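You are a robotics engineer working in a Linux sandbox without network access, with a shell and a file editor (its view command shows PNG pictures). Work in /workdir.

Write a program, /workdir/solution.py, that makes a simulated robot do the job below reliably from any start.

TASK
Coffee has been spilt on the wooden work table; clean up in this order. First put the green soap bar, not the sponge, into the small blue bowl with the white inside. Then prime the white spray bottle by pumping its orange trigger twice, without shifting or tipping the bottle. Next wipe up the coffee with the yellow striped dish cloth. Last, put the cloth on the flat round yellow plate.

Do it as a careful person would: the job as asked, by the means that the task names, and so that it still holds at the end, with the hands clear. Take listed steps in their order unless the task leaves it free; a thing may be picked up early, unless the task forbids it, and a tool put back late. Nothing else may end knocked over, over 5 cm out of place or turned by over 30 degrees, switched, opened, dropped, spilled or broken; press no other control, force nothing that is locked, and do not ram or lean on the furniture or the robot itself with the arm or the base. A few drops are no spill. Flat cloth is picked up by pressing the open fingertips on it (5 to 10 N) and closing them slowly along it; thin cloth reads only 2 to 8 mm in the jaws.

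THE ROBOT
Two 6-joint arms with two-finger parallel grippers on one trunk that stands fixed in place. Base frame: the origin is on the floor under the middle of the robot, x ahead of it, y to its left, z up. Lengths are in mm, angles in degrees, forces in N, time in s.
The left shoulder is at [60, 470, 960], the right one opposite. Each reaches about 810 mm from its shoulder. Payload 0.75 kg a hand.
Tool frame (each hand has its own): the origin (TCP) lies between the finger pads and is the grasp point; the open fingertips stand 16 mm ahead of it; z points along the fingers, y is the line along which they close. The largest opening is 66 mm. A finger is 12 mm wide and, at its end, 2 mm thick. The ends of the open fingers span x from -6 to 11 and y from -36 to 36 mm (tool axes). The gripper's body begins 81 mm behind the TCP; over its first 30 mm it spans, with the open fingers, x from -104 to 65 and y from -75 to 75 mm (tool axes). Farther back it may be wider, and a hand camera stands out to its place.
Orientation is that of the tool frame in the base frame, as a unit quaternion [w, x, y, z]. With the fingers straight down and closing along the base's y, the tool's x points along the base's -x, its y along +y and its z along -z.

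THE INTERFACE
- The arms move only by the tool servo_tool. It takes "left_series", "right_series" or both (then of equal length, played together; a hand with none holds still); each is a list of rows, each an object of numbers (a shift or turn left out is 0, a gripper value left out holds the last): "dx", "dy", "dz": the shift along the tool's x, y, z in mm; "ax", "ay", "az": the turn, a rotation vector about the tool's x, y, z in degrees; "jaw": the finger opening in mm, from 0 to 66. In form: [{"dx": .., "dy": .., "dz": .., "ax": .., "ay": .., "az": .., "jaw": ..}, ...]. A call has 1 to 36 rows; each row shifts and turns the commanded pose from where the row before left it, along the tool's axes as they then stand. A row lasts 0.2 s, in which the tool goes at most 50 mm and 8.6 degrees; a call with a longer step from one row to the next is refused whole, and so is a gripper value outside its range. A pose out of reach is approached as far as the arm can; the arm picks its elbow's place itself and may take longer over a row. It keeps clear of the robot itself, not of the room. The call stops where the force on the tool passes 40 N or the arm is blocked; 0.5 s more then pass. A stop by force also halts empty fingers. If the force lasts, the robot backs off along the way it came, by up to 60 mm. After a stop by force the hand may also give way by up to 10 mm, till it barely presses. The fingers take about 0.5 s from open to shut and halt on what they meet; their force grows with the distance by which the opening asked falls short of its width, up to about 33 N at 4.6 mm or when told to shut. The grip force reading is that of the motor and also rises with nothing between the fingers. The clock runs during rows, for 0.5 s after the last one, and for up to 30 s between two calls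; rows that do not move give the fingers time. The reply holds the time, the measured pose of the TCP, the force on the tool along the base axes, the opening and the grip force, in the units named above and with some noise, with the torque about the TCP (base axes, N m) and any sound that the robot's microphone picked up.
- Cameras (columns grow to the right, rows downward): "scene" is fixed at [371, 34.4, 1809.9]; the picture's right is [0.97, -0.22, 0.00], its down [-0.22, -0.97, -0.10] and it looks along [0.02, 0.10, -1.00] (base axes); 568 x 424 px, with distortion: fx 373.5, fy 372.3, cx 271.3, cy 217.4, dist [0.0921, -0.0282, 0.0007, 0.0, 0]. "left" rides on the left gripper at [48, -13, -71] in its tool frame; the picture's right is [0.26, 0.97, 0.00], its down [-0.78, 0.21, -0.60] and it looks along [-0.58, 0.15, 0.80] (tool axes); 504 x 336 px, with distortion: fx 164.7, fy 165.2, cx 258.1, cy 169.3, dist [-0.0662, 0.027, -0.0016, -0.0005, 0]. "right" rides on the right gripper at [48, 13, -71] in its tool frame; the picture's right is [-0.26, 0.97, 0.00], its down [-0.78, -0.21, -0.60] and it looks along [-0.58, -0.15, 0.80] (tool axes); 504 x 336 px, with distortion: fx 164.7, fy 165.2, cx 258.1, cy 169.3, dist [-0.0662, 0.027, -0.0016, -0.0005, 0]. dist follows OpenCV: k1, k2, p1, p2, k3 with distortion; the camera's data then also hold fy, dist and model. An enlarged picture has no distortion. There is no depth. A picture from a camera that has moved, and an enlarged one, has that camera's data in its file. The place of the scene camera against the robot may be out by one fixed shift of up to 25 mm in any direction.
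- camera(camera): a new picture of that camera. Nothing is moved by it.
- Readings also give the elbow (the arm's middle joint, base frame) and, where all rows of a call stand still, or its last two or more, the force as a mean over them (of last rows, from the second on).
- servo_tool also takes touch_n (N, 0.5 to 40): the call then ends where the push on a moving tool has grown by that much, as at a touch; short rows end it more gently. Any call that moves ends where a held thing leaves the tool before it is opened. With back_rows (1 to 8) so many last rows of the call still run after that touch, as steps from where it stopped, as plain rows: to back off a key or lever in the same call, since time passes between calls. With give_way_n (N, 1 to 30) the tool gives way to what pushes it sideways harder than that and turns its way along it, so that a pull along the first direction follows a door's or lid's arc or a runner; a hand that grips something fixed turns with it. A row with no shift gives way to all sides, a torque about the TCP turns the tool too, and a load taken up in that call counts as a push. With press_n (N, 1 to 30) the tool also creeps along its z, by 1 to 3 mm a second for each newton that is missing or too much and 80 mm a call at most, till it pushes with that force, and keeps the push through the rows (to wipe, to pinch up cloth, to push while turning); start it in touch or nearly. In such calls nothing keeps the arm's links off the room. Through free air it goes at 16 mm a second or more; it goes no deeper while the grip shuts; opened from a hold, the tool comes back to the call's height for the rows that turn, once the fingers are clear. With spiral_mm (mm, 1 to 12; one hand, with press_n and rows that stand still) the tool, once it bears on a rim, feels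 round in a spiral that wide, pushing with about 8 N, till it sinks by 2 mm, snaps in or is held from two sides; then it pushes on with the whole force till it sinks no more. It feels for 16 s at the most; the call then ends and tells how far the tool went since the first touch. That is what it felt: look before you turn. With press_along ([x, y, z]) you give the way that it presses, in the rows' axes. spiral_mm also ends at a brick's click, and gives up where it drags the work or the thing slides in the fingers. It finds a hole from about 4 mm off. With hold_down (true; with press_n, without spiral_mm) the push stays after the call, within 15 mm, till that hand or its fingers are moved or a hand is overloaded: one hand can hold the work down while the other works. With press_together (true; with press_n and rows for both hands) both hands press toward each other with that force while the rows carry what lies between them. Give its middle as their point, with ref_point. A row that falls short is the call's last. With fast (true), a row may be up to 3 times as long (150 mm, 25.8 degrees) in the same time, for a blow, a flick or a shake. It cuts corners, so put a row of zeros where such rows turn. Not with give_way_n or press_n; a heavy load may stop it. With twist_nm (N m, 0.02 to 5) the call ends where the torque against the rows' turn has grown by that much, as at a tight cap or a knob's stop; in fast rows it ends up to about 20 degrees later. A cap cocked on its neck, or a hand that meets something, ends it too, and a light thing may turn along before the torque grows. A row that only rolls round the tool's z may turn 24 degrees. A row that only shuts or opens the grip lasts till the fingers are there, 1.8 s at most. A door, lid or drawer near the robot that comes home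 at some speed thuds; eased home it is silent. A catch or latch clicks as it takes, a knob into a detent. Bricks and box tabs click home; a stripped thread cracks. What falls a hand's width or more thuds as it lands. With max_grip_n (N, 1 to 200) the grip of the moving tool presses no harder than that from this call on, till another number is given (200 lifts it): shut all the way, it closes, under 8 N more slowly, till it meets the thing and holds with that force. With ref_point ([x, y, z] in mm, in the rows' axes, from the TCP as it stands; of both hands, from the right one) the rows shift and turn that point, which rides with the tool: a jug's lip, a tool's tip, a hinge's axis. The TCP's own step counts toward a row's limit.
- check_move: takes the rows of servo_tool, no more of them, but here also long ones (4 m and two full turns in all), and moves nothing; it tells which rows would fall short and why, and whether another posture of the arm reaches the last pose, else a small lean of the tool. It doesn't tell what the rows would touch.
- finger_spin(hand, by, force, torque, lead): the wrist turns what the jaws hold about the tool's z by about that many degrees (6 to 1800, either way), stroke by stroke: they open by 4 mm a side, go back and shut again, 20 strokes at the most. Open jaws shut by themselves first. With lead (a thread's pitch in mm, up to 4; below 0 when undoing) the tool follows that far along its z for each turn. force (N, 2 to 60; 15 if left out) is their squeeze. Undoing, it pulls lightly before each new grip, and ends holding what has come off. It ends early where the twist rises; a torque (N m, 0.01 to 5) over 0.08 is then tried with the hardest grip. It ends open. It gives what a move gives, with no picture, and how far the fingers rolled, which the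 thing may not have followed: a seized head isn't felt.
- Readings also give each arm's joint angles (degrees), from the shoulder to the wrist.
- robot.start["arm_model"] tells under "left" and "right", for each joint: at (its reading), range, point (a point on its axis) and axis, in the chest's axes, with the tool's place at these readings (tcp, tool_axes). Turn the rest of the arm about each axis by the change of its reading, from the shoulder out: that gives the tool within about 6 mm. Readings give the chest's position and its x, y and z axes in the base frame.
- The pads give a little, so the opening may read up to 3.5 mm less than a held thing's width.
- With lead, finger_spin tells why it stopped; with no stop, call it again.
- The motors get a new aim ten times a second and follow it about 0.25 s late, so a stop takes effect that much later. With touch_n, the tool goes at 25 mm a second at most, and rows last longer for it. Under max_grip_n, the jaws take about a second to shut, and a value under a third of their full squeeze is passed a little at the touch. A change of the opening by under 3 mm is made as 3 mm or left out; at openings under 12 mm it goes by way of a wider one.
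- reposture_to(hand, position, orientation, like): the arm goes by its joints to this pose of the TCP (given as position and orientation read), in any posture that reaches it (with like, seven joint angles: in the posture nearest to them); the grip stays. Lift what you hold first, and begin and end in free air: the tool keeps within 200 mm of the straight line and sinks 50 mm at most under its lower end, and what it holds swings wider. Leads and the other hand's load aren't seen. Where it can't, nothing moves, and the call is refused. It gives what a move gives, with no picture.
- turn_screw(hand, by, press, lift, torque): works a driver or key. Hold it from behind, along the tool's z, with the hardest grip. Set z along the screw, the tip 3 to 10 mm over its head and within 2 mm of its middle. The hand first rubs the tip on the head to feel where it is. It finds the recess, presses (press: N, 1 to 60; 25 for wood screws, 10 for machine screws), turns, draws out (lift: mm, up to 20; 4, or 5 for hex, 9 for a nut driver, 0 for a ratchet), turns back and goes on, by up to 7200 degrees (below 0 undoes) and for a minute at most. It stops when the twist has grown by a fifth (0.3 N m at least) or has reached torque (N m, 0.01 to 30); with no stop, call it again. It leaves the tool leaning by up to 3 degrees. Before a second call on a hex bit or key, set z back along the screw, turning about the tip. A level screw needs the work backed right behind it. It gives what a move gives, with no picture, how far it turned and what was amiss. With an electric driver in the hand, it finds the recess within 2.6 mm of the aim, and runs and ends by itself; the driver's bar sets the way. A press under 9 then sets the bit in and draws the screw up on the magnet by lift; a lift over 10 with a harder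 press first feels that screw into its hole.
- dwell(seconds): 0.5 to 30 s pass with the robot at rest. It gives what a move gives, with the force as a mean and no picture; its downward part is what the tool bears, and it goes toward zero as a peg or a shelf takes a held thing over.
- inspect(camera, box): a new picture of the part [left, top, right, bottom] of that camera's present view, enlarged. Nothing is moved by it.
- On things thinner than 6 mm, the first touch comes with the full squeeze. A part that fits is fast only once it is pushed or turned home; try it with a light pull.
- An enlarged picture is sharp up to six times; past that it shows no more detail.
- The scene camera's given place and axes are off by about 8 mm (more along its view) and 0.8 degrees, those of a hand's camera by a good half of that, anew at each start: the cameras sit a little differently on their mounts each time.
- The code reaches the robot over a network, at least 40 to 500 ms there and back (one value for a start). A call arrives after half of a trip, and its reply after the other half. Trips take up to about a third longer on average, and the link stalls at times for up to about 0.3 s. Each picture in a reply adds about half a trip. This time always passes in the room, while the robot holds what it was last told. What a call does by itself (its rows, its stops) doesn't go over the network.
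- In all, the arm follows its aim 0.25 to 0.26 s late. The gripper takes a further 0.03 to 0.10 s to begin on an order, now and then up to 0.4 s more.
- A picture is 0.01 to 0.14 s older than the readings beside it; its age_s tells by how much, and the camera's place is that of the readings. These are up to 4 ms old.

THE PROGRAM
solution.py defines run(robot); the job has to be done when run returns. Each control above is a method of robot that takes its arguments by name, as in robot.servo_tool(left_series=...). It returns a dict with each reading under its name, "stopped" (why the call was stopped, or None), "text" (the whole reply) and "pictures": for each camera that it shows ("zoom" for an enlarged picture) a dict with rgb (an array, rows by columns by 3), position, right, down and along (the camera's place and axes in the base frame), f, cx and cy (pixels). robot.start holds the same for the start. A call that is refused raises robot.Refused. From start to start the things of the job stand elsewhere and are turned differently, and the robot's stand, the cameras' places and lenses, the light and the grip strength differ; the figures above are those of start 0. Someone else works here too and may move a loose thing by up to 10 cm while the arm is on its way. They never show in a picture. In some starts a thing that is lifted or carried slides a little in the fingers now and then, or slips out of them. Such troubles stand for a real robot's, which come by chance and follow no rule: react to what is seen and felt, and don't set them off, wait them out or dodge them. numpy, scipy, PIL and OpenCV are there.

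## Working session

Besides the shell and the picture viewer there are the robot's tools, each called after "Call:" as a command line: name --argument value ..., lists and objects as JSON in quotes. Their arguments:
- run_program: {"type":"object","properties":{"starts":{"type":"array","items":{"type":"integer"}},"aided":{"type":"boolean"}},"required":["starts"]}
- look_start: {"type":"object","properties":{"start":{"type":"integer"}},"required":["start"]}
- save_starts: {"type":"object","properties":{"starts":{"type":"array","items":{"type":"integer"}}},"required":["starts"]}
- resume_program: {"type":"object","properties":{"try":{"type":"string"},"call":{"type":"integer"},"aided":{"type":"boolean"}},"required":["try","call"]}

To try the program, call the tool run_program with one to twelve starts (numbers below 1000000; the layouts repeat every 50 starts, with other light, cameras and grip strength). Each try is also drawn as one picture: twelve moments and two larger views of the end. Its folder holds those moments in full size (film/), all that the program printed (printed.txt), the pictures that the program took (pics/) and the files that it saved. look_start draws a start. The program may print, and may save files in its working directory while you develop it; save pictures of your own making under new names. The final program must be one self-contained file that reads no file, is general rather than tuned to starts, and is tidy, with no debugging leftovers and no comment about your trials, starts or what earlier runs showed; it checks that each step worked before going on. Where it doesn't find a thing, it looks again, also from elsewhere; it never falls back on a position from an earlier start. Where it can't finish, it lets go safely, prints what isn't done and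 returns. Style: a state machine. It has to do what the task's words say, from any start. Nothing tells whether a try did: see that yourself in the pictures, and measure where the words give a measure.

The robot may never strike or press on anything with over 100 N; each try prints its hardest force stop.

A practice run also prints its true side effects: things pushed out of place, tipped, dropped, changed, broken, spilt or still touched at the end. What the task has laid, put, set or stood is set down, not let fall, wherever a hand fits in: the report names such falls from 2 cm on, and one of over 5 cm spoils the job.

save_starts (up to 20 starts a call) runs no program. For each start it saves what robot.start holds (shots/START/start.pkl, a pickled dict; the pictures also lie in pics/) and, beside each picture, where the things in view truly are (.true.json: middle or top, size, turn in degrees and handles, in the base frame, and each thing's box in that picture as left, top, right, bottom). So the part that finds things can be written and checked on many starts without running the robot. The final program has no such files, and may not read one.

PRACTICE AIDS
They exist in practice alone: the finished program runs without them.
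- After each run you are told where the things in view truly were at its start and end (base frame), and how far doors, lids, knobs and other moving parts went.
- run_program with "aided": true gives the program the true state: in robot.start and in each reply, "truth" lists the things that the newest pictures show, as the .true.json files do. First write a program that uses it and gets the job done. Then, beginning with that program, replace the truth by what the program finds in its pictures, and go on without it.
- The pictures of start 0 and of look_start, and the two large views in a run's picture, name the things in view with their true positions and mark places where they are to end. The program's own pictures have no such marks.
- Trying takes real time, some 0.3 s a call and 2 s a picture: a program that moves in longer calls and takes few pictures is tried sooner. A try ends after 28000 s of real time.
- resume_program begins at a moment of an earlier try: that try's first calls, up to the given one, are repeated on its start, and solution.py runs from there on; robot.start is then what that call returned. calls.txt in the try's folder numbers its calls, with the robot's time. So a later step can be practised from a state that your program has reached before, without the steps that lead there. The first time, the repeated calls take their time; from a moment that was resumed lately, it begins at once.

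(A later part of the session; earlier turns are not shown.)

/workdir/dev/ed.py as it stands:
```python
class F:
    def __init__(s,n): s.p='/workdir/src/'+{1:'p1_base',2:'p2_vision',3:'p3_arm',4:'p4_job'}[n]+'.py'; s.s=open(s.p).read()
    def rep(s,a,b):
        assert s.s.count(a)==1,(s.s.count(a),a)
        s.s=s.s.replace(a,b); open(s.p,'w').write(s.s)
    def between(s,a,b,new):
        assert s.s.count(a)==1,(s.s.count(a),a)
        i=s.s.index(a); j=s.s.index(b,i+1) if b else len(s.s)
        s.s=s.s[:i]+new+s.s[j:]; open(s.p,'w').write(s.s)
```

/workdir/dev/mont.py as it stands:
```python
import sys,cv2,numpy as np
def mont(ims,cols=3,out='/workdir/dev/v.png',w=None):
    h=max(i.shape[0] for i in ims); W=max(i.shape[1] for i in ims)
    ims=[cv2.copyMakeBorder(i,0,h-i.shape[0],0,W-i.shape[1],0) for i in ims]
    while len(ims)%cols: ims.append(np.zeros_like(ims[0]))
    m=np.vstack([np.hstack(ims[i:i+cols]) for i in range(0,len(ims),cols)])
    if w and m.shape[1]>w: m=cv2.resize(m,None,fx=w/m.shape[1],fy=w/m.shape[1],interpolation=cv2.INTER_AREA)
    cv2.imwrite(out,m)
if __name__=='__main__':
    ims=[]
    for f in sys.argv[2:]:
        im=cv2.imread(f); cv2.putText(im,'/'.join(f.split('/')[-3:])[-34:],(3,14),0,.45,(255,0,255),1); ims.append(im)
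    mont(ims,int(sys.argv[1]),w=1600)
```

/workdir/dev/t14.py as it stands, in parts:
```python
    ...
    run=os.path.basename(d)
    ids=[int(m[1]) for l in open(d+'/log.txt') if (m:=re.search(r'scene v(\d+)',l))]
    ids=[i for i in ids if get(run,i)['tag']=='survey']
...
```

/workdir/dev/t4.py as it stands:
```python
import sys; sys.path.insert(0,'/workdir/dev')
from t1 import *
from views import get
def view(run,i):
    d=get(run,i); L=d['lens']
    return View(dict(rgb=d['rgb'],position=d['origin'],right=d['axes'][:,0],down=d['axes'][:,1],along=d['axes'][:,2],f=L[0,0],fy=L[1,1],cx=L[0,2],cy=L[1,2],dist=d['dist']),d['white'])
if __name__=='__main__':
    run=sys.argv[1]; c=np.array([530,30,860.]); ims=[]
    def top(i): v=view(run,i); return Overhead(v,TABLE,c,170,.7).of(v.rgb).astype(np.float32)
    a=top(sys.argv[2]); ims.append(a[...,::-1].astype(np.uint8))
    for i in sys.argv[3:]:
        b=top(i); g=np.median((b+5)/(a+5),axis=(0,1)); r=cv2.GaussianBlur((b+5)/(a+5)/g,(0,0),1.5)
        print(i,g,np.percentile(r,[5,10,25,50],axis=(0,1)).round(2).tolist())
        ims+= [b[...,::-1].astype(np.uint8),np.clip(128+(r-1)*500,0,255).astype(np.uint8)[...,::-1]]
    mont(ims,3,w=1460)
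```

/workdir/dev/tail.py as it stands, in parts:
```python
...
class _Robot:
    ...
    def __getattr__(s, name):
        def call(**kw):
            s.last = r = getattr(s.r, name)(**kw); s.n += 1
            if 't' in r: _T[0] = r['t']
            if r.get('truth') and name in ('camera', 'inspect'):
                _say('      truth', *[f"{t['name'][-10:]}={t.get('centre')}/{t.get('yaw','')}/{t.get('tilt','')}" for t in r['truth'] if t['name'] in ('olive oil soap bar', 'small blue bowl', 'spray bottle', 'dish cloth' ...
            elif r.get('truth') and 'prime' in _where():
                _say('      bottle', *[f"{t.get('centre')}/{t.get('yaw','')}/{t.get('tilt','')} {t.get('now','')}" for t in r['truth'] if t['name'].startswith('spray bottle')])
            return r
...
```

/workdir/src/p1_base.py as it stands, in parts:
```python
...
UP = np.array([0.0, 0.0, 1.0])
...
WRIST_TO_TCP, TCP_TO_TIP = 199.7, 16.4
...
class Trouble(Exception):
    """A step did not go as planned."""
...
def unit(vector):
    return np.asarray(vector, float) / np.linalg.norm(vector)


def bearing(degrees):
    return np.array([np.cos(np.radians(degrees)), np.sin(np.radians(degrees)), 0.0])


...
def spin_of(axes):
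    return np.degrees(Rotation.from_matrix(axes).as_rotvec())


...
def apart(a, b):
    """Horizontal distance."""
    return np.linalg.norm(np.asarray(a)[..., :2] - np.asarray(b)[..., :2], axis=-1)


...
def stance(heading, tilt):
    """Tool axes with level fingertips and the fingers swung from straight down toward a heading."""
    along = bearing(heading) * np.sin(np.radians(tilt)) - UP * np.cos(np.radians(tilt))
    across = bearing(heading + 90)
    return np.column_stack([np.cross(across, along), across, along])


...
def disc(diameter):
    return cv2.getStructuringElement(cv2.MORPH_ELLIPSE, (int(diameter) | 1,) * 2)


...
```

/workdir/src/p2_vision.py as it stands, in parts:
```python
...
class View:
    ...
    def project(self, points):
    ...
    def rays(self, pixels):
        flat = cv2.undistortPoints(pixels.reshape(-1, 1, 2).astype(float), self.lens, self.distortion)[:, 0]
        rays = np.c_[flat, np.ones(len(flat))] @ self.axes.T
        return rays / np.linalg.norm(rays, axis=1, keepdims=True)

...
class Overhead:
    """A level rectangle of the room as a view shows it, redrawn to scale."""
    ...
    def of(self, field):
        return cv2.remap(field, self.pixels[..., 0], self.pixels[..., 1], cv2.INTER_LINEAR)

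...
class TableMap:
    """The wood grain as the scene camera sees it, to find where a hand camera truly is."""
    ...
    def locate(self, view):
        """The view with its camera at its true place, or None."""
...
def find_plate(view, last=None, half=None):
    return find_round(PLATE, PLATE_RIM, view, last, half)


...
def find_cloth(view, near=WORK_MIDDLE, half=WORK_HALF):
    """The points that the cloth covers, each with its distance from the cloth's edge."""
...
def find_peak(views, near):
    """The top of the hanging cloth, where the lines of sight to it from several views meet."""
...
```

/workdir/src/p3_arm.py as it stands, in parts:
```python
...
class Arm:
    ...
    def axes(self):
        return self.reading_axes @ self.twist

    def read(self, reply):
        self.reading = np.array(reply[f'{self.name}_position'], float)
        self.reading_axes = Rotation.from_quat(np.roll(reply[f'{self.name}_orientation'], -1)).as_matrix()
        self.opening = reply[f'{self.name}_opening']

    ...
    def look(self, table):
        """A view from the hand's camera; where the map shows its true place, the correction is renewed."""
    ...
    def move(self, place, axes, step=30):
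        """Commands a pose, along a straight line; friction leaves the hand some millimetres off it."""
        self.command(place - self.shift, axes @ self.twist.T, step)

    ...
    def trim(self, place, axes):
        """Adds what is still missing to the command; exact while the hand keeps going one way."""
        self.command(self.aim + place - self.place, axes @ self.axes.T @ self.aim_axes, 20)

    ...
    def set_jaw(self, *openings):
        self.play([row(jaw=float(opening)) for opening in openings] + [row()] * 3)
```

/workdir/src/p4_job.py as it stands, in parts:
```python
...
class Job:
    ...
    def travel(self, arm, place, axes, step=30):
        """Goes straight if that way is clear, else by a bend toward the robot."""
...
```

```bash
cd /workdir && for s in 13 20; do echo == $s; cat runs/027_start$s/printed.txt; grep -v "truth\|bottle \[" runs/027_start$s/log.txt | sed -n '/carry_cloth/,$p' | head -48 | cut -c1-170; done
```

```text
== 13
hand_over: the top of the cloth is not to be seen
All done.
 174.0 #99 r carry_cloth/move_by P=[ 436.4 -173.6 1007. ] e=[ -0.   -1.7 -13.8] F=[  0.  -1. -10.] q=[ 46   9  93 -23  60  62] j=3.4 
 177.1 #100 r hand_over/travel/move P=[ 405.6  -32.3 1060.6] e=[-0.3 -1.4  4. ] F=[-12. -11.  -6.] q=[ 46  12  85  26  44 -30] j=3.4 
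 180.0 #101 l hand_over/travel/move P=[ 414.7  100.6 1111.2] e=[-2.3  0.9 -0.8] F=[-15.   7.  -7.] q=[ 30  11  80  44  68 -65] j=66.0 
 180.0    look v18  shift=[ 1.6 -1.1 -8.3] twist=[-0.5  3.2  3.7] P=[ 416.3  112.8 1095.2] level=-0.6 mount=[ 48.4 -10.  -69.9] 0.94 white=[218. 210. 196.]
 183.6 #103 l hand_over/move P=[ 418.6   74.  1103.7] e=[1.5 1.4 4.3] F=[3. 1. 6.] q=[ 30  12  89  71  58 -86] j=66.0 
 183.6    view v19
 183.6    find_peak None []
 185.4 #105 l recover/set_jaw P=[ 418.6   73.8 1103.2] e=[1.5 1.2 3.8] F=[2. 1. 4.] q=[ 30  12  89  71  58 -86] j=66.0 
 188.5 #106 l recover/park/travel/move P=[ 172.   231.9 1018.1] e=[ 2.  -3.1 -1.9] F=[  7. -10.   2.] q=[ 65 -20 117   0  80   4] j=66.0 
 191.6 #107 r recover/travel/move P=[ 460.1 -158.3 1062.9] e=[-1.6 -0.3  2.3] F=[-8. -8. -5.] q=[ 44  15  73 -16  74  53] j=3.2 
 194.1 #108 r recover/lay_down/trim P=[ 464.8 -156.5  925.7] e=[1.5 1.2 8.4] F=[2. 1. 6.] q=[ 44  20  92 -21  51  62] j=3.2 
 195.2 #109 r recover/lay_down/trim P=[ 462.9 -158.2  907.2] e=[2.7 1.  8. ] F=[1. 1. 5.] q=[ 44  22  94 -22  49  63] j=3.2 
 196.3 #110 r recover/lay_down/trim P=[ 461.9 -157.9  898.1] e=[2.9 1.1 8.5] F=[2. 1. 6.] q=[ 44  22  94 -22  47  64] j=3.2 
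 197.4 #111 r recover/lay_down/touch_down/move_by P=[ 461.4 -157.6  893.5] e=[2.4 1.4 6.9] F=[4. 3. 5.] q=[ 44  23  95 -22  47  64] j=3.2 
 198.5 #112 r recover/lay_down/touch_down/move_by P=[ 461.2 -157.7  891.1] e=[2.2 1.3 7.5] F=[2. 1. 6.] q=[ 44  23  95 -23  46  65] j=3.2 
 199.6 #113 r recover/lay_down/touch_down/move_by P=[ 461.4 -157.5  888.7] e=[2.4 1.5 8.1] F=[2. 2. 7.] q=[ 44  23  95 -23  46  65] j=3.2 
 200.7 #114 r recover/lay_down/touch_down/move_by P=[ 461.5 -157.7  886.7] e=[2.5 1.3 9.1] F=[2. 2. 7.] q=[ 44  23  95 -23  46  65] j=3.2 
 201.8 #115 r recover/lay_down/touch_down/move_by P=[ 461.7 -156.8  883.6] e=[2.7 2.2 9. ] F=[2. 2. 7.] q=[ 44  24  95 -23  45  66] j=3.2 
 202.9 #116 r recover/lay_down/touch_down/move_by P=[ 461.7 -156.4  882. ] e=[ 2.7  2.6 10.4] F=[2. 2. 8.] q=[ 44  24  95 -23  45  66] j=3.2 
 204.2 #117 r recover/lay_down/touch_down/move_by P=[ 462.5 -156.   880.9] e=[ 3.5  3.  12.3] F=[ 1.  2. 12.] q=[ 44  24  96 -24  44  66] j=3.2 
 205.3 #118 r recover/lay_down/touch_down/move_by P=[ 463.3 -155.6  880.6] e=[ 4.3  3.4 15. ] F=[ 4.  5. 16.] q=[ 44  24  96 -24  44  66] j=3.2 
 207.2 #119 r recover/lay_down/set_jaw P=[ 461.9 -151.6  879.8] e=[ 2.9  7.4 14.2] F=[ 2.  6. 10.] q=[ 45  24  96 -24  43  66] j=65.5 
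 209.5 #120 r recover/lay_down/move_by P=[ 425.3 -160.6  949.6] e=[  0.1  -1.6 -13.5] F=[ 0. -1. -9.] q=[ 48  15  95 -21  57  64] j=66.0 
 211.0 #121 r survey/park/move_by P=[ 416.4 -158.7 1000.1] e=[  1.3  -0.4 -13.4] F=[ 0. -1. -8.] q=[ 49  11  90 -19  65  62] j=66.0 
 214.0 #122 r survey/park/travel/move P=[ 172.1 -234.1 1021.9] e=[2.1 0.9 1.9] F=[ 7. 11.  3.] q=[ 65 -19 117   0  82   7] j=66.0 
 214.0    scene v20
 214.0    find_plate [475. 323. 879.] yaw 0 [0.81]
 214.0    find_bowl [422. 125. 921.] yaw 0 [0.73]
 214.0    find_cloth [ 436.8 -167.6  868. ] n=2793 depth=44 []
 214.0    find_soap [425.6 124.3 900. ] yaw 122 [0.23, 0.6]
 218.5 #124 r take_cloth/travel/move P=[ 376.9 -167.5  986.2] e=[-3.5  0.5  3.1] F=[-10. -10.  -2.] q=[ 52   5 102 -21  59  67] j=66.0 
 218.5    look v21  shift=[ 8.3  5.6 -0.3] twist=[ 0.7 -1.1 -6.7] P=[ 378.5 -167.5  986.1] level=0.5 mount=[ 48.7  14.3 -70.5] 0.96 white=[235. 227. 214.]
 222.1 #126 r take_cloth/trim P=[ 404.  -164.3  942.3] e=[-1.1  4.3  7.7] F=[1. 2. 6.] q=[ 50  11 103 -23  51  68] j=66.0 
 222.1    look v22  shift=[ 7.5  5.6 -0.1] twist=[ 0.6 -0.8 -7.1] P=[ 403.2 -164.3  942.5] level=0.5 mount=[ 48.7  14.3 -70.5] 0.96 white=[203.  186.  166.5]
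 225.1 #128 r take_cloth/trim P=[ 412.2 -168.3  916. ] e=[-1.1  4.   8.6] F=[1. 4. 6.] q=[ 48  14 104 -24  48  69] j=66.0 
 225.1    look v23  shift=[ 7.1  6.  -0.1] twist=[ 0.8 -0.8 -7. ] P=[ 411.8 -167.9  916. ] level=0.0 mount=[ 48.7  14.3 -70.5] 0.96 white=[206. 187. 168.]
 227.8 #130 r take_cloth/trim P=[ 417.2 -169.1  903.5] e=[-1.2  2.9  7.9] F=[0. 3. 7.] q=[ 48  15 104 -24  46  69] j=66.0 
 227.8    scene v24
 227.8    look v25  shift=[6.8 6.2 0.2] twist=[ 0.8 -0.9 -7.1] P=[ 416.9 -168.9  903.8] level=-0.0 mount=[ 48.7  14.3 -70.5] 0.96 white=[206. 187. 165.]
 230.7 #133 r take_cloth/trim P=[ 426.5 -170.   888.2] e=[-3.7  0.9  3.3] F=[-10.  -9.   1.] q=[ 46  18 104 -24  44  68] j=66.0 
 231.8 #134 r take_cloth/touch_down/move_by P=[ 427.6 -168.7  886.7] e=[-2.6  2.2  4.8] F=[-4. -4.  4.] q=[ 46  18 104 -24  44  68] j=66.0 
 232.8 #135 r take_cloth/touch_down/move_by P=[ 428.3 -168.1  884.3] e=[-1.9  2.8  5.4] F=[-4. -3.  4.] q=[ 46  18 104 -25  43  69] j=66.0 
 233.9 #136 r take_cloth/touch_down/move_by P=[ 429.1 -167.7  882. ] e=[-1.1  3.2  6.1] F=[-3. -2.  4.] q=[ 46  19 104 -25  43  69] j=66.0 
 235.1 #137 r take_cloth/touch_down/move_by P=[ 430.3 -167.3  881.2] e=[0.1 3.6 8.3] F=[-1.  0.  6.] q=[ 46  19 104 -25  42  69] j=66.0 
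 236.2 #138 r take_cloth/touch_down/move_by P=[ 431.1 -166.6  880.7] e=[ 0.9  4.3 10.8] F=[0. 3. 9.] q=[ 46  19 104 -25  42  70] j=66.0 
 237.3 #139 r take_cloth/touch_down/move_by P=[ 432.  -166.2  880.4] e=[ 1.8  4.7 13.5] F=[ 2.  2. 12.] q=[ 46  19 104 -26  42  70] j=66.0 
 238.4 #140 r take_cloth/touch_down/move_by P=[ 432.7 -165.6  880.3] e=[ 2.5  5.3 16.4] F=[ 0.  1. 16.] q=[ 46  19 104 -26  41  70] j=66.0 
 239.5 #141 r take_cloth/touch_down/move_by P=[ 433.6 -165.   880.2] e=[ 3.4  5.9 19.3] F=[-1.  1. 17.] q=[ 46  19 104 -26  41  70] j=66.0 
== 20
hand_over: the cloth did not get into the left hand
All done.
 166.2 #104 r carry_cloth/move_by P=[ 490.1 -167.4 1003.9] e=[ -0.3  -1.1 -18. ] F=[ -0.  -2. -10.] q=[ 40  18  81 -21  63  48] j=2.6 
 169.2 #105 r hand_over/travel/move P=[ 457.4  -34.1 1057.6] e=[-2.3 -3.2  1. ] F=[-16. -12.  -7.] q=[ 40  18  77  26  48 -39] j=2.6 
 172.5 #106 l hand_over/travel/move P=[ 467.9   97.  1110.4] e=[-0.8 -0.9  1.5] F=[-21.   8.  -9.] q=[ 26  25  60  46  77 -65] j=66.0 
 172.5    look v18  shift=[ 0.9  9.2 -8. ] twist=[-2.3  3.3  1.7] P=[ 478.8  116.8 1093.4] level=-2.5 mount=[ 45.  -14.5 -65.3] 0.97 white=[209. 206. 203.]
 175.2 #108 l hand_over/move P=[ 474.1   70.6 1087.4] e=[ 5.4 -0.1 -8.9] F=[16. -6.  3.] q=[ 28  25  72  68  64 -83] j=66.0 
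 175.2    view v19
 175.2    find_peak [ 469.1   28.4 1074.8] off [ 4.4 42.1  5.7] []
 176.4 #110 l hand_over/trim P=[ 473.    81.  1083.2] e=[  5.3  -4.7 -15.1] F=[ 19. -11.   2.] q=[ 27  24  75  70  65 -86] j=66.0 
 176.4    view v20
 176.4    find_peak [ 471.2   27.  1073.3] off [ 6.5 40.8  4.2] []
 177.6 #112 l hand_over/trim P=[ 470.7   69.5 1089.1] e=[ 0.8  1.3 -4.1] F=[-14.  10.  -4.] q=[ 28  24  74  70  63 -86] j=66.0 
 177.6    view v21
 177.6    find_peak [ 471.7   29.2 1073. ] off [ 6.9 42.9  4. ] []
 179.0 #114 l hand_over/trim P=[ 474.9   55.1 1076.1] e=[ 0.1  2.6 -0.4] F=[-16.  11.  -3.] q=[ 30  26  72  70  61 -86] j=66.0 
 180.0 #115 l hand_over/trim P=[ 475.2   45.  1070. ] e=[-0.4  2.   1. ] F=[-17.  11.  -3.] q=[ 30  28  71  70  61 -85] j=66.0 
 181.8 #116 l hand_over/set_jaw P=[ 476.    43.7 1069.8] e=[0.4 0.7 0.8] F=[-17.  11.  -3.] q=[ 31  28  70  70  61 -85] j=0.0 
 183.7 #117 l hand_over/set_jaw P=[ 475.8   43.1 1070.9] e=[0.2 0.1 1.9] F=[-14.   9.  -2.] q=[ 31  28  70  70  61 -85] j=66.0 
 184.7 #118 l hand_over/trim P=[ 476.8   43.4 1064.4] e=[1.4 0.3 4.3] F=[ 7. -1.  6.] q=[ 31  28  71  70  60 -86] j=66.0 
 186.3 #119 l hand_over/set_jaw P=[ 476.6   43.1 1064.3] e=[ 1.2 -0.   4.2] F=[ 3. -0.  4.] q=[ 31  28  71  71  60 -87] j=0.0 
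 188.1 #120 l hand_over/set_jaw P=[ 476.6   43.2 1063.8] e=[1.2 0.1 3.7] F=[-6.  3.  0.] q=[ 31  28  71  70  60 -86] j=66.0 
 189.1 #121 l hand_over/trim P=[ 475.5   42.1 1058.4] e=[1.1 1.4 6.8] F=[ 4. -1.  7.] q=[ 31  29  72  71  60 -88] j=66.0 
 190.9 #122 l hand_over/set_jaw P=[ 475.4   41.2 1056.1] e=[1.  0.5 4.5] F=[-7.  6.  1.] q=[ 31  29  72  71  60 -88] j=0.0 
 193.1 #123 l hand_over/set_jaw P=[ 475.4   41.1 1054.9] e=[1.  0.4 3.3] F=[-6.  3. -0.] q=[ 31  29  72  71  60 -87] j=66.0 
 194.1 #124 l hand_over/trim P=[ 475.7   38.7 1052. ] e=[1.1 0.7 6.6] F=[ 4. -1.  6.] q=[ 31  29  72  72  59 -88] j=66.0 
 195.9 #125 l hand_over/set_jaw P=[ 475.4   38.9 1051.4] e=[0.8 0.9 6. ] F=[ 3. -1.  5.] q=[ 31  30  72  72  59 -88] j=0.0 
 197.7 #126 l hand_over/set_jaw P=[ 475.3   38.6 1048.9] e=[0.7 0.6 3.5] F=[-10.   5.  -0.] q=[ 31  30  72  72  59 -88] j=66.0 
 199.2 #127 l recover/set_jaw P=[ 475.3   38.5 1048.8] e=[0.7 0.5 3.4] F=[-9.  6. -0.] q=[ 31  30  72  72  59 -88] j=66.0 
 202.6 #128 l recover/park/travel/move P=[ 172.   232.9 1019.4] e=[ 2.  -2.1 -0.6] F=[  7. -11.   4.] q=[ 64 -18 115   2  80   1] j=66.0 
 205.6 #129 r recover/travel/move P=[ 504.9 -149.4 1058.3] e=[-3.3  0.2  0.7] F=[-18. -16. -10.] q=[ 39  24  60 -15  78  41] j=2.6 
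 207.8 #130 r recover/lay_down/trim P=[ 511.3 -148.9  926.1] e=[-0.2  0.9  6.2] F=[5. 4. 8.] q=[ 40  28  79 -20  57  50] j=2.6 
 208.8 #131 r recover/lay_down/trim P=[ 508.4 -148.5  908.9] e=[0.  2.  6.5] F=[2. 2. 5.] q=[ 40  29  81 -20  54  50] j=2.6 
 209.9 #132 r recover/lay_down/trim P=[ 507.4 -148.4  899.5] e=[-0.8  3.2  7.4] F=[3. 3. 6.] q=[ 40  29  82 -20  52  51] j=2.6 
 210.9 #133 r recover/lay_down/touch_down/move_by P=[ 507.5 -148.9  895.6] e=[-0.7  2.7  6.5] F=[4. 4. 7.] q=[ 40  30  83 -20  52  51] j=2.6 
 211.9 #134 r recover/lay_down/touch_down/move_by P=[ 508.  -148.8  893. ] e=[-0.2  2.8  6.9] F=[2. 2. 6.] q=[ 40  30  83 -20  51  51] j=2.6 
 212.9 #135 r recover/lay_down/touch_down/move_by P=[ 508.8 -148.1  891.2] e=[0.6 3.5 8.1] F=[1. 2. 6.] q=[ 40  30  83 -20  51  51] j=2.6 
 213.9 #136 r recover/lay_down/touch_down/move_by P=[ 509.1 -148.1  887.4] e=[0.9 3.5 7.3] F=[3. 3. 7.] q=[ 40  30  83 -20  50  52] j=2.6 
 214.9 #137 r recover/lay_down/touch_down/move_by P=[ 509.1 -147.9  885.1] e=[0.9 3.7 8. ] F=[3. 2. 6.] q=[ 40  31  83 -20  50  52] j=2.6 
 215.9 #138 r recover/lay_down/touch_down/move_by P=[ 509.2 -148.2  883.2] e=[1.  3.4 9.1] F=[5. 4. 8.] q=[ 40  31  83 -21  50  52] j=2.6 
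 217.0 #139 r recover/lay_down/touch_down/move_by P=[ 509.6 -148.1  882.8] e=[ 1.4  3.5 11.7] F=[4. 3. 9.] q=[ 40  31  84 -21  50  52] j=2.6 
 218.0 #140 r recover/lay_down/touch_down/move_by P=[ 510.5 -147.7  882.6] e=[ 2.3  3.9 14.5] F=[ 3.  2. 12.] q=[ 40  31  84 -21  49  52] j=2.6 
 219.8 #141 r recover/lay_down/set_jaw P=[ 510.2 -146.4  880.1] e=[ 2.   5.2 12. ] F=[ 5.  5. 11.] q=[ 40  31  84 -22  48  53] j=65.3 
 222.0 #142 r recover/lay_down/move_by P=[ 471.9 -154.1  948.8] e=[ -2.5  -2.5 -16.8] F=[-3. -3. -9.] q=[ 42  22  85 -19  60  51] j=66.0 
 223.4 #143 r survey/park/move_by P=[ 463.7 -153.4 1000.7] e=[ -0.4  -2.4 -16.1] F=[ -1.  -2. -10.] q=[ 43  18  80 -18  68  49] j=66.0 
 226.4 #144 r survey/park/travel/move P=[ 174.4 -231.4 1018.3] e=[ 4.4  3.6 -1.7] F=[ 7. 10.  2.] q=[ 64 -20 119  -2  82   1] j=66.0 
 226.4    scene v22
 226.4    find_plate [526. 337. 879.] yaw 0 [0.78]
 226.4    find_bowl [432. 160. 921.] yaw 0 [0.83]
 226.4    find_cloth [ 487.  -152.8  868. ] n=3271 depth=35 []
```

```bash
cd /workdir && python3 dev/views.py 2 027_start13:18 19 027_start20:18 19 20 21 && cat dev/views.py dev/t8.py
```

```text
import sys,pickle; sys.path.insert(0,'/workdir/dev')
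import cv2,numpy as np,glob
from mont import mont
def get(run,i):
    d=sorted(glob.glob(f'/workdir/runs/{run}*'),key=len)[0]
    return pickle.load(open(f'{d}/view{int(i):03d}.pkl','rb'))
if __name__=='__main__':
    ims=[]
    for a in sys.argv[2:]:
        if ':' in a: run,a=a.split(':')
        v=get(run,a); im=v['rgb'][...,::-1].copy()
        if im.shape[1]!=504: im=cv2.resize(im,None,fx=min(504/im.shape[1],376/im.shape[0]),fy=min(504/im.shape[1],376/im.shape[0]),interpolation=cv2.INTER_AREA)
        cv2.putText(im,f"{run}:{a} {v['tag']}",(3,14),0,.45,(255,0,255),1); ims.append(im)
    mont(ims,int(sys.argv[1]),w=1520)
import sys,re; sys.path.insert(0,'/workdir/dev')
from t4 import *
M=np.column_stack([[.26,.97,0],[-.78,.21,-.6],[-.58,.15,.8]]); U,_,V=np.linalg.svd(M); M=U@V
def arr(l,k): return np.array(re.search(k+r'=\[([^\]]*)\]',l).group(1).split(),float)
def peak(v,near):
    m=(np.maximum(v.colours['yellow'],v.colours['soap'])>0.5).astype(np.uint8)
    m=cv2.morphologyEx(m,cv2.MORPH_CLOSE,disc(5)); m=cv2.morphologyEx(m,cv2.MORPH_OPEN,disc(3))
    n,lab=cv2.connectedComponents(m)
    u=v.project(near+lattice([-20,0,20],[0,20],[-10,-30,-50])).astype(int).clip(0,[503,335])
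    k=np.bincount(lab[u[:,1],u[:,0]],minlength=2)[1:].argmax()+1
    px=np.argwhere(lab==k)[:,::-1].astype(float)
    flat=cv2.undistortPoints(px.reshape(-1,1,2),v.lens,v.distortion)[:,0]
    rays=np.c_[flat,np.ones(len(flat))]@v.axes.T; rays/=np.linalg.norm(rays,axis=1)[:,None]
    best=np.argsort(-rays[:,2])[:8]
    return unit(rays[best].mean(0)),px[best].mean(0),lab==k
ims=[]
for run in sys.argv[1:]:
    L=open(f'/workdir/runs/{run}/log.txt').read().split('\n')
    i0=[i for i,l in enumerate(L) if ' r hand_over/travel' in l][-1]; i1=[i for i,l in enumerate(L) if ' r hand_over/set_jaw' in l][0]
    looks=[l for l in L[i0:i1] if ' look v' in l]; g=looks[0]; looks=looks[1:5]
    jaw=[l for l in L[i0:i1] if ' l hand_over/set_jaw' in l][0].split('j=')[1][:4]
    s0,t0=arr(looks[0],'shift'),spun(arr(looks[0],'twist')); A=[];b=[];vs=[]
    tip=arr(g,'P')+16.4*stance(70 if run>'017' else 90,45)[:,2]
    for l in looks:
        v=view(run,int(re.search(r'look v(\d+)',l).group(1))); R=v.axes@M.T@spun(arr(l,'twist')).T@t0; P=arr(l,'P')-arr(l,'shift')+s0
        v=v.placed(P+R@arr(l,'mount'),R@M); d,px,m=peak(v,tip); Q=np.eye(3)-np.outer(d,d); A.append(Q); b.append(Q@v.origin); vs.append((v,px,m))
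    out=[]
    for k in (2,3,4):
        X=np.linalg.lstsq(np.vstack(A[:k]),np.hstack(b[:k]),rcond=None)[0]; out.append(R.T@(X-P))
    print(run,'jaw',jaw,'NOFIX' in g,'peak-tip',X-tip,'in tool',*out,'res',np.array([np.linalg.norm(v.project(X)-px) for v,px,m in vs]))
    for v,px,m in vs[:3]:
        im=v.rgb[...,::-1].copy(); im[m&~(cv2.erode(m.astype(np.uint8),disc(3))>0)]=(255,0,0); cv2.circle(im,tuple(px.astype(int).tolist()),3,(0,0,255),-1); ims.append(im[:220,150:370])
mont(ims,9,w=1800)
```

View /workdir/dev/v.png

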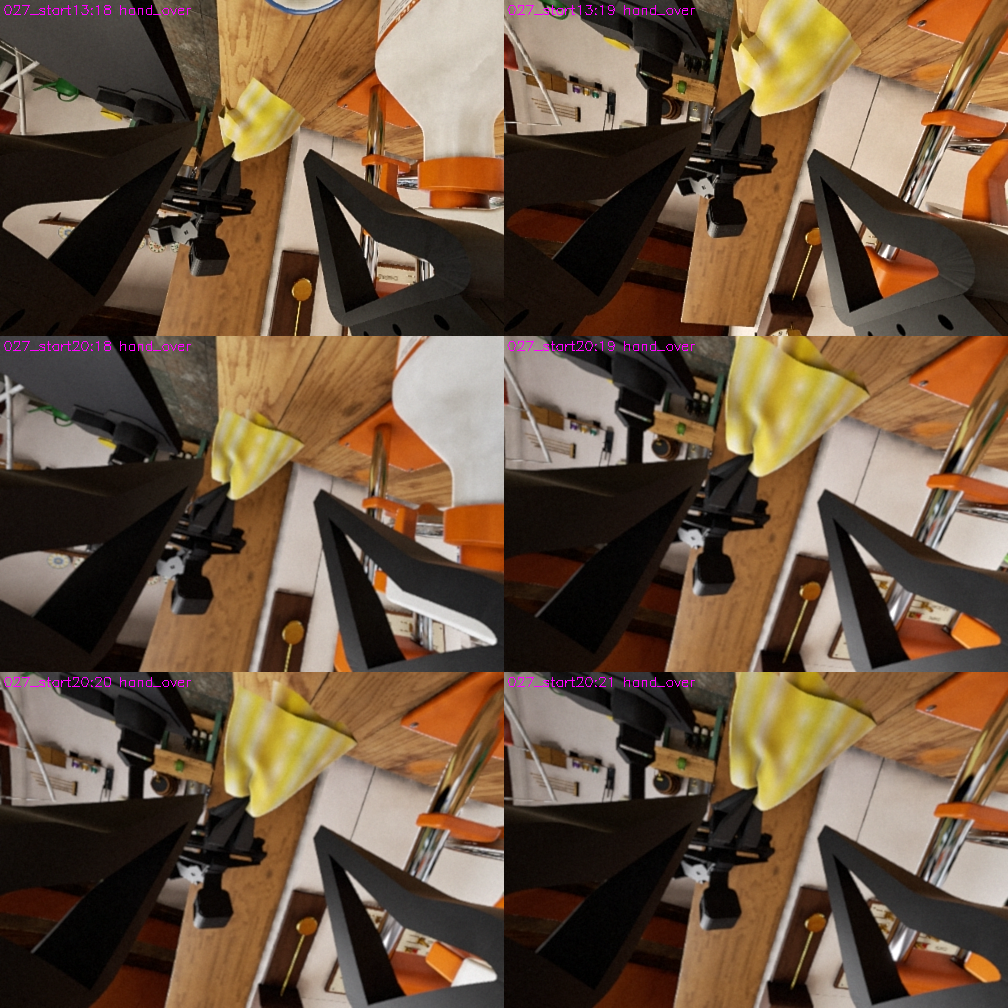

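```bash
cd /workdir && ls runs | tr '\n' ' '; echo; for d in runs/02[0-9]*; do [ -f $d/log.txt ] && grep -q find_peak $d/log.txt && { echo -n "$(basename $d) "; grep -m3 find_peak $d/log.txt | sed 's/.*off//; s/\[\]//; s/.*None/None/' | tr '\n' ' '; grep " l hand_over/set_jaw" $d/log.txt | sed 's/.*j=//' | tr '\n' ' '; echo; }; done
```

```text
002_start1 004_start1 005_start0 006_start2 007_start2 008_start0 009_start2 010_start2 011_start0 012_start0 012_start12 012_start33 013_start0 014_start0 015_start0 016_start0 017_start0 018_start0 019_start0 020_start12 020_start15 020_start32 021_start1 021_start15 021_start32 021_start9 022_start11 022_start17 022_start28 022_start32 022_start4 022_start9 023_start18 023_start25 023_start28 023_start32 023_start33 023_start5 024_start18 025_start18 026_start25 027_start10 027_start13 027_start14 027_start16 027_start19 027_start2 027_start20 027_start21 027_start3 027_start6 027_start7 027_start8 
022_start11  [ -2.  -14.7   6.2]   [-2.5 -3.1  8.1]   [-2.9 -1.4  8.3]  3.4  
022_start17  [ -1.7  21.9 -37.4]   [ -2.4  22.  -37.3]   [ -2.4  22.8 -37. ]  4.2  
022_start4  [ 6.5 38.1  5.8]   [10.3 37.1  3.7]   [11.5 42.9  4. ]  2.0  
022_start9  [ 7.6 -7.2  4.9]   [ 8.1 -1.7  6.4]   [8.2 0.6 6.9]  6.7  
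023_start18  [-6.7 14.  -0.1]   [-5.9 15.1  0.2]   [-5.2 14.6 -0.2]  3.1  
023_start25  [-10.4  -9.6   2.3]   [-10.3  -9.4   2.3]   [-10.4  -1.7   3.5]  14.3  66.1  4.9  
023_start28  [-2.   8.1  8.7]   [-2.1  4.5  7.7]   [-2.1 -1.5  6.4]  3.6  
023_start32  [-5.2  5.6  4.9]   [-5.1  5.9  4.9]   [-5.1  6.4  4.7]  3.4  
023_start33  [17.1 13.   5. ]   [18.1 11.2  5.2]   [18.6 10.1  5. ]  2.7  
023_start5  [  1.4 -12.6  -4.5]   [ 4.3 -3.9 -3.2]   [ 6.  -1.9 -3.2]  9.8  65.8  5.6  
027_start10  [15.9 -3.2  3.8]   [14.8  0.4  4.6]   [14.1  4.6  5.4]  4.7  
027_start13 None   [ 2.7 28.8  3.4]   [ 5.8 19.5  0.4]  3.9  
027_start14  [ -5.2 -21.8  -6.7]   [-5.2 -3.5 -3.3]   [-4.9 -2.6 -3.2]  8.3  66.1  4.9  
027_start19  [-2.7 15.4 10.5]   [-2.2 16.9 10.5]   [-2.  13.6 10.1]  2.6  
027_start20  [ 4.4 42.1  5.7]   [ 6.5 40.8  4.2]   [ 6.9 42.9  4. ]  0.0  66.0  0.0  66.0  0.0  66.0  0.0  66.0  2.3  
027_start21  [-2.  -2.5  5.7]   [-1.7 -2.7  5.6]   [-1.8 -1.   5.9]  4.0  
027_start3  [-5.8 15.9 10.2]   [-6.2 15.6 10.2]   [-6.4 14.5 10. ]  2.7  
027_start6  [-17.  -10.1 -13.3]   [-15.9   0.9 -10.2]   [-15.4   1.3 -10.3]  5.5  
027_start7  [-6.3  0.4  1.7]   [-6.4 -2.   1.3]   [-6.3  1.3  1.7]  4.1  
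027_start8  [-3.7 13.6 20.7]   [-2.9 13.  20.4]   [-2.5 11.9 20.1]  2.6  
```

```bash
cd /workdir && cat > dev/t19.py <<'E'
import sys,re,glob; sys.path.insert(0,'/workdir/dev')
from t4 import *
def arr(l,k): return np.array(re.search(k+r' ?=?\[([^\]]*)\]',l).group(1).split(),float)
ims=[]
for run in sys.argv[1:]:
    L=open(f'/workdir/runs/{run}/log.txt').read().split('\n')
    i0=[i for i,l in enumerate(L) if ' r hand_over/travel' in l][0]
    tip=arr(L[i0],'P')+16.4*stance(70,45)[:,2]; near=tip+10*bearing(70)+23*UP
    ids=[int(re.search(r'(?:look|view) v(\d+)',l).group(1)) for l in L[i0:i0+16] if re.search(r'(look|view) v',l)]
    T=TableMap(view(run,0))
    for i in ids[:4]:
        v=view(run,i)
        mask = v.colours['cloth'] > 0.5
        labels = cv2.connectedComponents(cv2.morphologyEx(mask.astype(np.uint8), cv2.MORPH_OPEN, disc(3)))[1]
        px=np.argwhere(labels)[:, ::-1]; rays, lab = v.rays(px), labels[labels > 0]
        close = np.linalg.norm(np.cross(rays, near - v.origin), axis=1) < 50
        k=close & (lab == np.bincount(lab[close]).argmax()); b=np.argsort(rays[k][:,2])[-8:]
        im=v.rgb[...,::-1].copy(); m=labels==np.bincount(lab[close]).argmax(); im[m&~(cv2.erode(m.astype(np.uint8),disc(3))>0)]=(255,0,0)
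        cv2.circle(im,tuple(px[k][b].mean(0).astype(int).tolist()),2,(0,0,255),-1); cv2.circle(im,tuple(v.project(near).astype(int).tolist()),2,(0,255,0),-1)
        loc=T.locate(v)
        print(run,i,v.origin,'sight',unit(rays[k][b].mean(0))*100, 'fix',None if loc is None else (loc.origin-v.origin, spin_of(loc.axes@v.axes.T)))
        ims.append(im[40:220,160:340])
    ims+=[ims[-1]*0]*(4-len(ids[:4]))
mont(ims,4,w=1400)
E
python3 dev/t19.py 027_start13 027_start20 027_start21
```

```text
027_start13 18 [ 406.4  196.1 1112.1] sight [  3.1 -97.7 -21.3] fix (array([-0.7,  0.2, -0.8]), array([-0.1, -0.1,  0. ]))
027_start13 19 [ 408.6  157.8 1089.5] sight [ 10.2 -98.4 -14.6] fix (array([-2.9, -0.8,  1.5]), array([-0.2,  0.9, -1.5]))
027_start20 18 [ 464.1  194.7 1108. ] sight [  0.2 -98.4 -17.8] fix (array([-0.8, -0.9,  0.9]), array([ 0.2, -0. ,  0.2]))
027_start20 19 [ 459.3  148.9 1075.3] sight [ 12.1 -99.2  -3. ] fix None
027_start20 20 [ 458.9  159.3 1070.6] sight [ 12.3 -99.2  -0. ] fix None
027_start20 21 [ 456.3  147.6 1075.3] sight [ 14.3 -98.9  -2.8] fix None
027_start21 18 [ 411.5  186.2 1121.9] sight [  4.2 -97.4 -22.1] fix (array([ 0.8,  1.1, -0.4]), array([-0.2,  0.1, -0.1]))
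027_start21 19 [ 414.9  158.1 1084.9] sight [  4.1 -99.8  -5. ] fix (array([-1.1, -0.4, -1.5]), array([-0.2,  0.1,  0. ]))
027_start21 20 [ 411.8  130.6 1066. ] sight [  6.9 -99.5   6.8] fix (array([ 2.2, -0.6, -4.6]), array([-0.6,  0.1, -0.3]))
027_start21 21 [ 413.9  106.8 1062.3] sight [  6.2 -99.1  11.9] fix (array([-0.2, -2.4, -1.5]), array([-0. ,  0.1, -0.1]))
```

```bash
cd /workdir && cat dev/mont.py; ls -t dev/*.png | head -2
```

```text
import sys,cv2,numpy as np
def mont(ims,cols=3,out='/workdir/dev/v.png',w=None):
    h=max(i.shape[0] for i in ims); W=max(i.shape[1] for i in ims)
    ims=[cv2.copyMakeBorder(i,0,h-i.shape[0],0,W-i.shape[1],0) for i in ims]
    while len(ims)%cols: ims.append(np.zeros_like(ims[0]))
    m=np.vstack([np.hstack(ims[i:i+cols]) for i in range(0,len(ims),cols)])
    if w and m.shape[1]>w: m=cv2.resize(m,None,fx=w/m.shape[1],fy=w/m.shape[1],interpolation=cv2.INTER_AREA)
    cv2.imwrite(out,m)
if __name__=='__main__':
    ims=[]
    for f in sys.argv[2:]:
        im=cv2.imread(f); cv2.putText(im,'/'.join(f.split('/')[-3:])[-34:],(3,14),0,.45,(255,0,255),1); ims.append(im)
    mont(ims,int(sys.argv[1]),w=1600)
dev/v.png
dev/m4.png
```

View /workdir/dev/v.png

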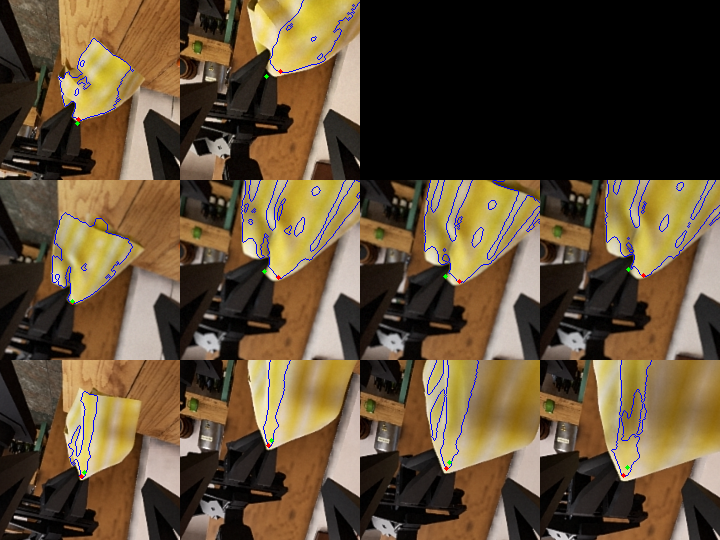

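```bash
cd /workdir && python3 - <<'E'
import sys; sys.path.insert(0,'dev')
from ed import F
f=F(2)
f.between("def find_peak(views, near):","def cloth_has_moved",'''def find_peak(view, near):
    """The top of the hanging cloth, taken to be as far from the camera as the expected point."""
    mask = view.colours['cloth'] > 0.5
    labels = cv2.connectedComponents(cv2.morphologyEx(mask.astype(np.uint8), cv2.MORPH_OPEN, disc(3)))[1]
    if labels.any():
        rays, labels = view.rays(np.argwhere(labels)[:, ::-1]), labels[labels > 0]
        close = np.linalg.norm(np.cross(rays, near - view.origin), axis=1) < 55
        if close.sum() > 100:
            rays = rays[close & (labels == np.bincount(labels[close]).argmax())]
            sight = unit(rays[np.argsort(rays[:, 2])[-8:]].mean(0))
            return view.origin + sight * (sight @ (near - view.origin))
    raise Trouble('the top of the cloth is not to be seen')


''')
f=F(4)
f.rep("10 * bearing(70) + 23 * UP","14 * bearing(70) + 23 * UP")
f.between("        peak = expected = giver.place","            taker.set_jaw(0)\n            width",'''        expected = giver.place + TCP_TO_TIP * giver.axes[:, 2] + tip_to_peak
        self.travel(taker, expected + peak_to_grip - 105 * axes[:, 2], stance(-90, 45))
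        taker.look(self.table)
        taker.move(expected + peak_to_grip - 75 * axes[:, 2], axes)
        for back in (45, 22, 9):
            grip = find_peak(taker.view(), expected) + peak_to_grip
            taker.trim(grip - back * axes[:, 2], axes)
        for _ in range(5):
            taker.trim(grip, axes)
''')
f.rep("[5, 0, 5] if width <= 1","[4, 0, 8] if width <= 1")
E
cat > dev/t20.py <<'E'
import sys,re,glob; sys.path.insert(0,'/workdir/dev')
from t4 import *
ims=[]
for d in sorted(sum([glob.glob(f'/workdir/runs/{p}*') for p in sys.argv[1:]],[])):
    run=d.split('/')[-1]; L=open(d+'/log.txt').read().split('\n')
    if not any('put_cloth/lay_down' in l for l in L): continue
    i=[int(re.search(r'scene v(\d+)',l).group(1)) for l in L if ' scene v' in l][-1]
    v=view(run,i); p=find_plate(view(run,0)); c=find_cloth(v)
    im=Overhead(v,875,p.place,140,1.).of(v.rgb)[...,::-1].copy()
    cv2.circle(im,(140,140),90,(255,0,255),1); cv2.putText(im,run,(3,14),0,.45,(255,0,255),1); ims.append(im)
    tr=[l for l in L if 'truth' in l][-1:]; g=lambda k:np.array(re.search(k+r'=\[([^\]]*)\]',tr[0]).group(1).split(','),float)
    print(run,'seen off',c and (c.place-p.place)[:2],'on',c and np.mean(apart(c.points,p.place)<90).round(2),'true off',(g('dish cloth')-g('side plate')) if tr and 'dish cloth' in tr[0] and 'side plate' in tr[0] else '')
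mont(ims,5,w=1400)
E
python3 dev/t20.py 023 027
```

```text
023_start18 seen off [ 1.3 38. ] on 0.98 true off [ 8.  8. 11.]
023_start25 seen off [-8.4 13.8] on 0.99 true off [-1.  2. 11.]
023_start28 seen off [-6.   3.1] on 1.0 true off [-11.  11.  11.]
023_start32 seen off [-40.6   7.6] on 1.0 true off [-35.   2.  14.]
023_start33 seen off [  9.8 -36.6] on 0.98 true off [  6. -18.  14.]
023_start5 seen off [-18.3  10.2] on 0.99 true off [-19.  -6.  13.]
027_start10 seen off [-24.1   2.3] on 1.0 true off [-17.  -9.  14.]
027_start13 seen off [-6.8  3.9] on 0.95 true off [ 3. 12. 12.]
027_start14 seen off [-27.7  42.9] on 0.99 true off [ 4.  2. 14.]
027_start19 seen off [-10.  -18.9] on 0.99 true off [-19. -15.  13.]
027_start20 seen off [ 7.4 28.9] on 0.95 true off [ 7. 22. 12.]
027_start21 seen off [ -6.9 -19.2] on 1.0 true off [-11.   2.  16.]
027_start3 seen off None on None true off [-36. -13.  13.]
027_start6 seen off [ 9.9 -7.4] on 0.97 true off [ 0.  0. 14.]
027_start7 seen off [-42.1  22.2] on 1.0 true off [-5. -6. 12.]
027_start8 seen off [ 5.  18.8] on 1.0 true off [13. 12. 14.]
```

View /workdir/dev/v.png

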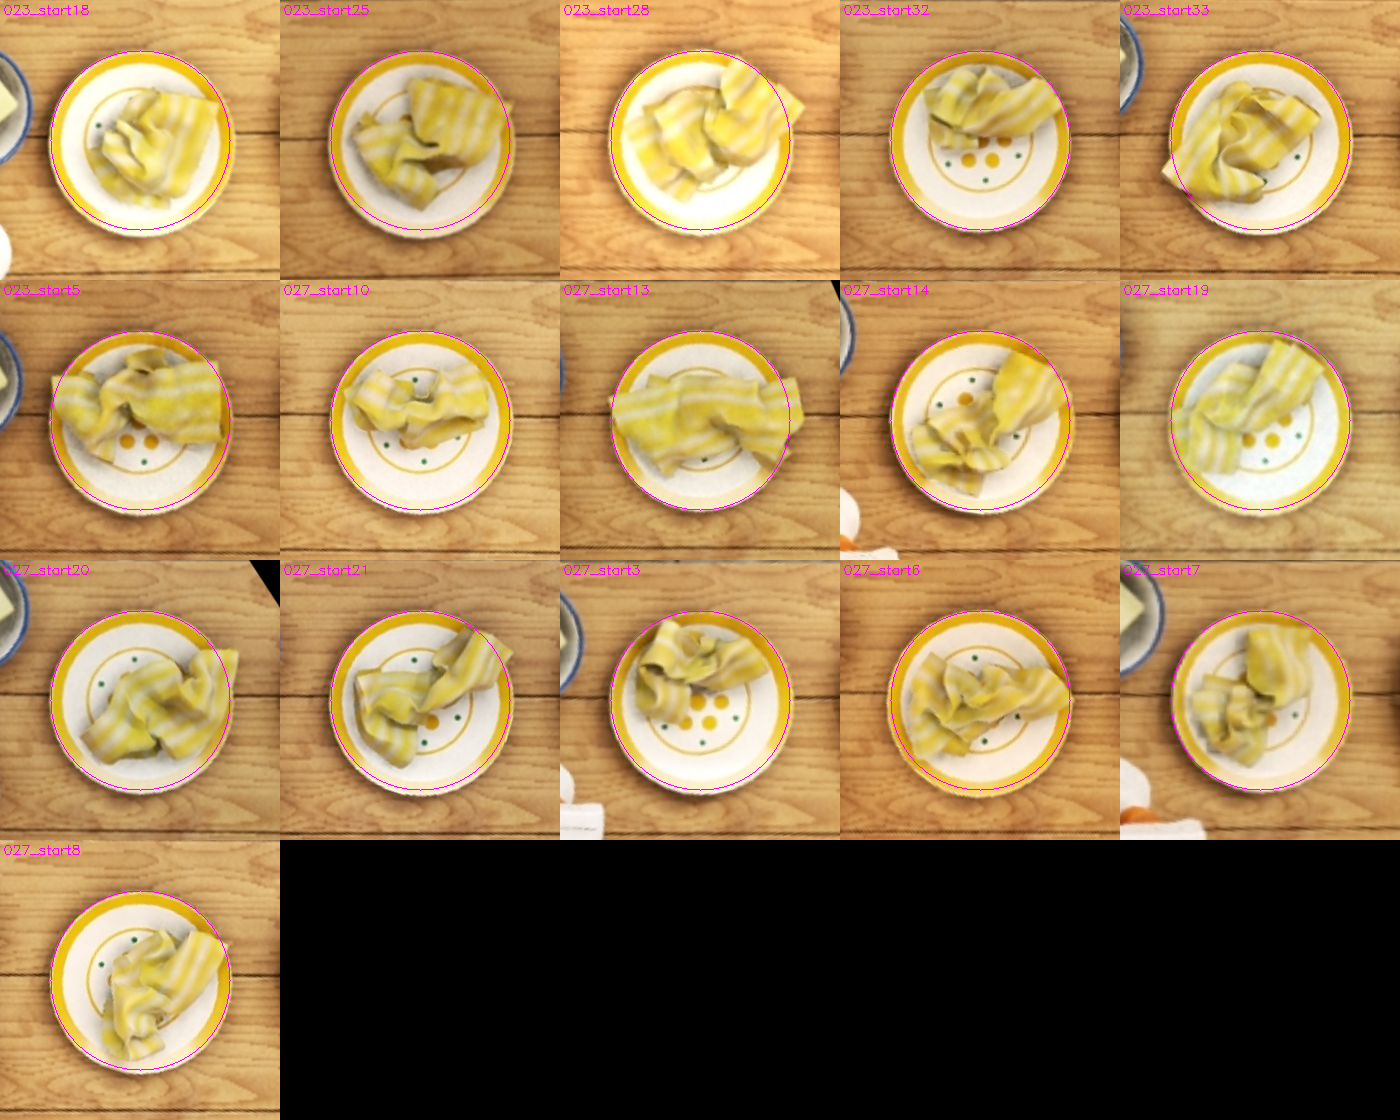

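```bash
cd /workdir && git status 2>/dev/null | head -1; grep -n "def find_peak" -A12 src/p2_vision.py | head -16; cat > dev/t21.py <<'E'
import sys,re,glob; sys.path.insert(0,'/workdir/dev')
from t4 import *
ims=[]
for d in sorted(sum([glob.glob(f'/workdir/runs/{p}*') for p in sys.argv[1:]],[])):
    run=d.split('/')[-1]; L=open(d+'/log.txt').read().split('\n')
    if not any('put_cloth/lay_down' in l for l in L): continue
    i=[int(re.search(r'scene v(\d+)',l).group(1)) for l in L if ' scene v' in l][-1]
    v=view(run,i); p=find_plate(view(run,0)); c=find_cloth(v)
    top=Overhead(v,868,p.place,130,1.); im=top.of(v.rgb)[...,::-1].copy(); m=top.of(v.colours['cloth'])
    if c:
        for q in c.points[c.depths<3]: cv2.circle(im,tuple((q[:2]-top.corner)[::-1].astype(int).tolist()),1,(255,0,0))
    cv2.putText(im,run,(3,14),0,.45,(255,0,255),1); ims+=[im,cv2.cvtColor((m*255).astype(np.uint8),cv2.COLOR_GRAY2BGR)]
mont(ims,8,w=1600)
E
python3 dev/t21.py 023 027
```

```text
319:def find_peak(view, near):
320-    """The top of the hanging cloth, taken to be as far from the camera as the expected point."""
321-    mask = view.colours['cloth'] > 0.5
322-    labels = cv2.connectedComponents(cv2.morphologyEx(mask.astype(np.uint8), cv2.MORPH_OPEN, disc(3)))[1]
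323-    if labels.any():
324-        rays, labels = view.rays(np.argwhere(labels)[:, ::-1]), labels[labels > 0]
325-        close = np.linalg.norm(np.cross(rays, near - view.origin), axis=1) < 55
326-        if close.sum() > 100:
327-            rays = rays[close & (labels == np.bincount(labels[close]).argmax())]
328-            sight = unit(rays[np.argsort(rays[:, 2])[-8:]].mean(0))
329-            return view.origin + sight * (sight @ (near - view.origin))
330-    raise Trouble('the top of the cloth is not to be seen')
331-
```

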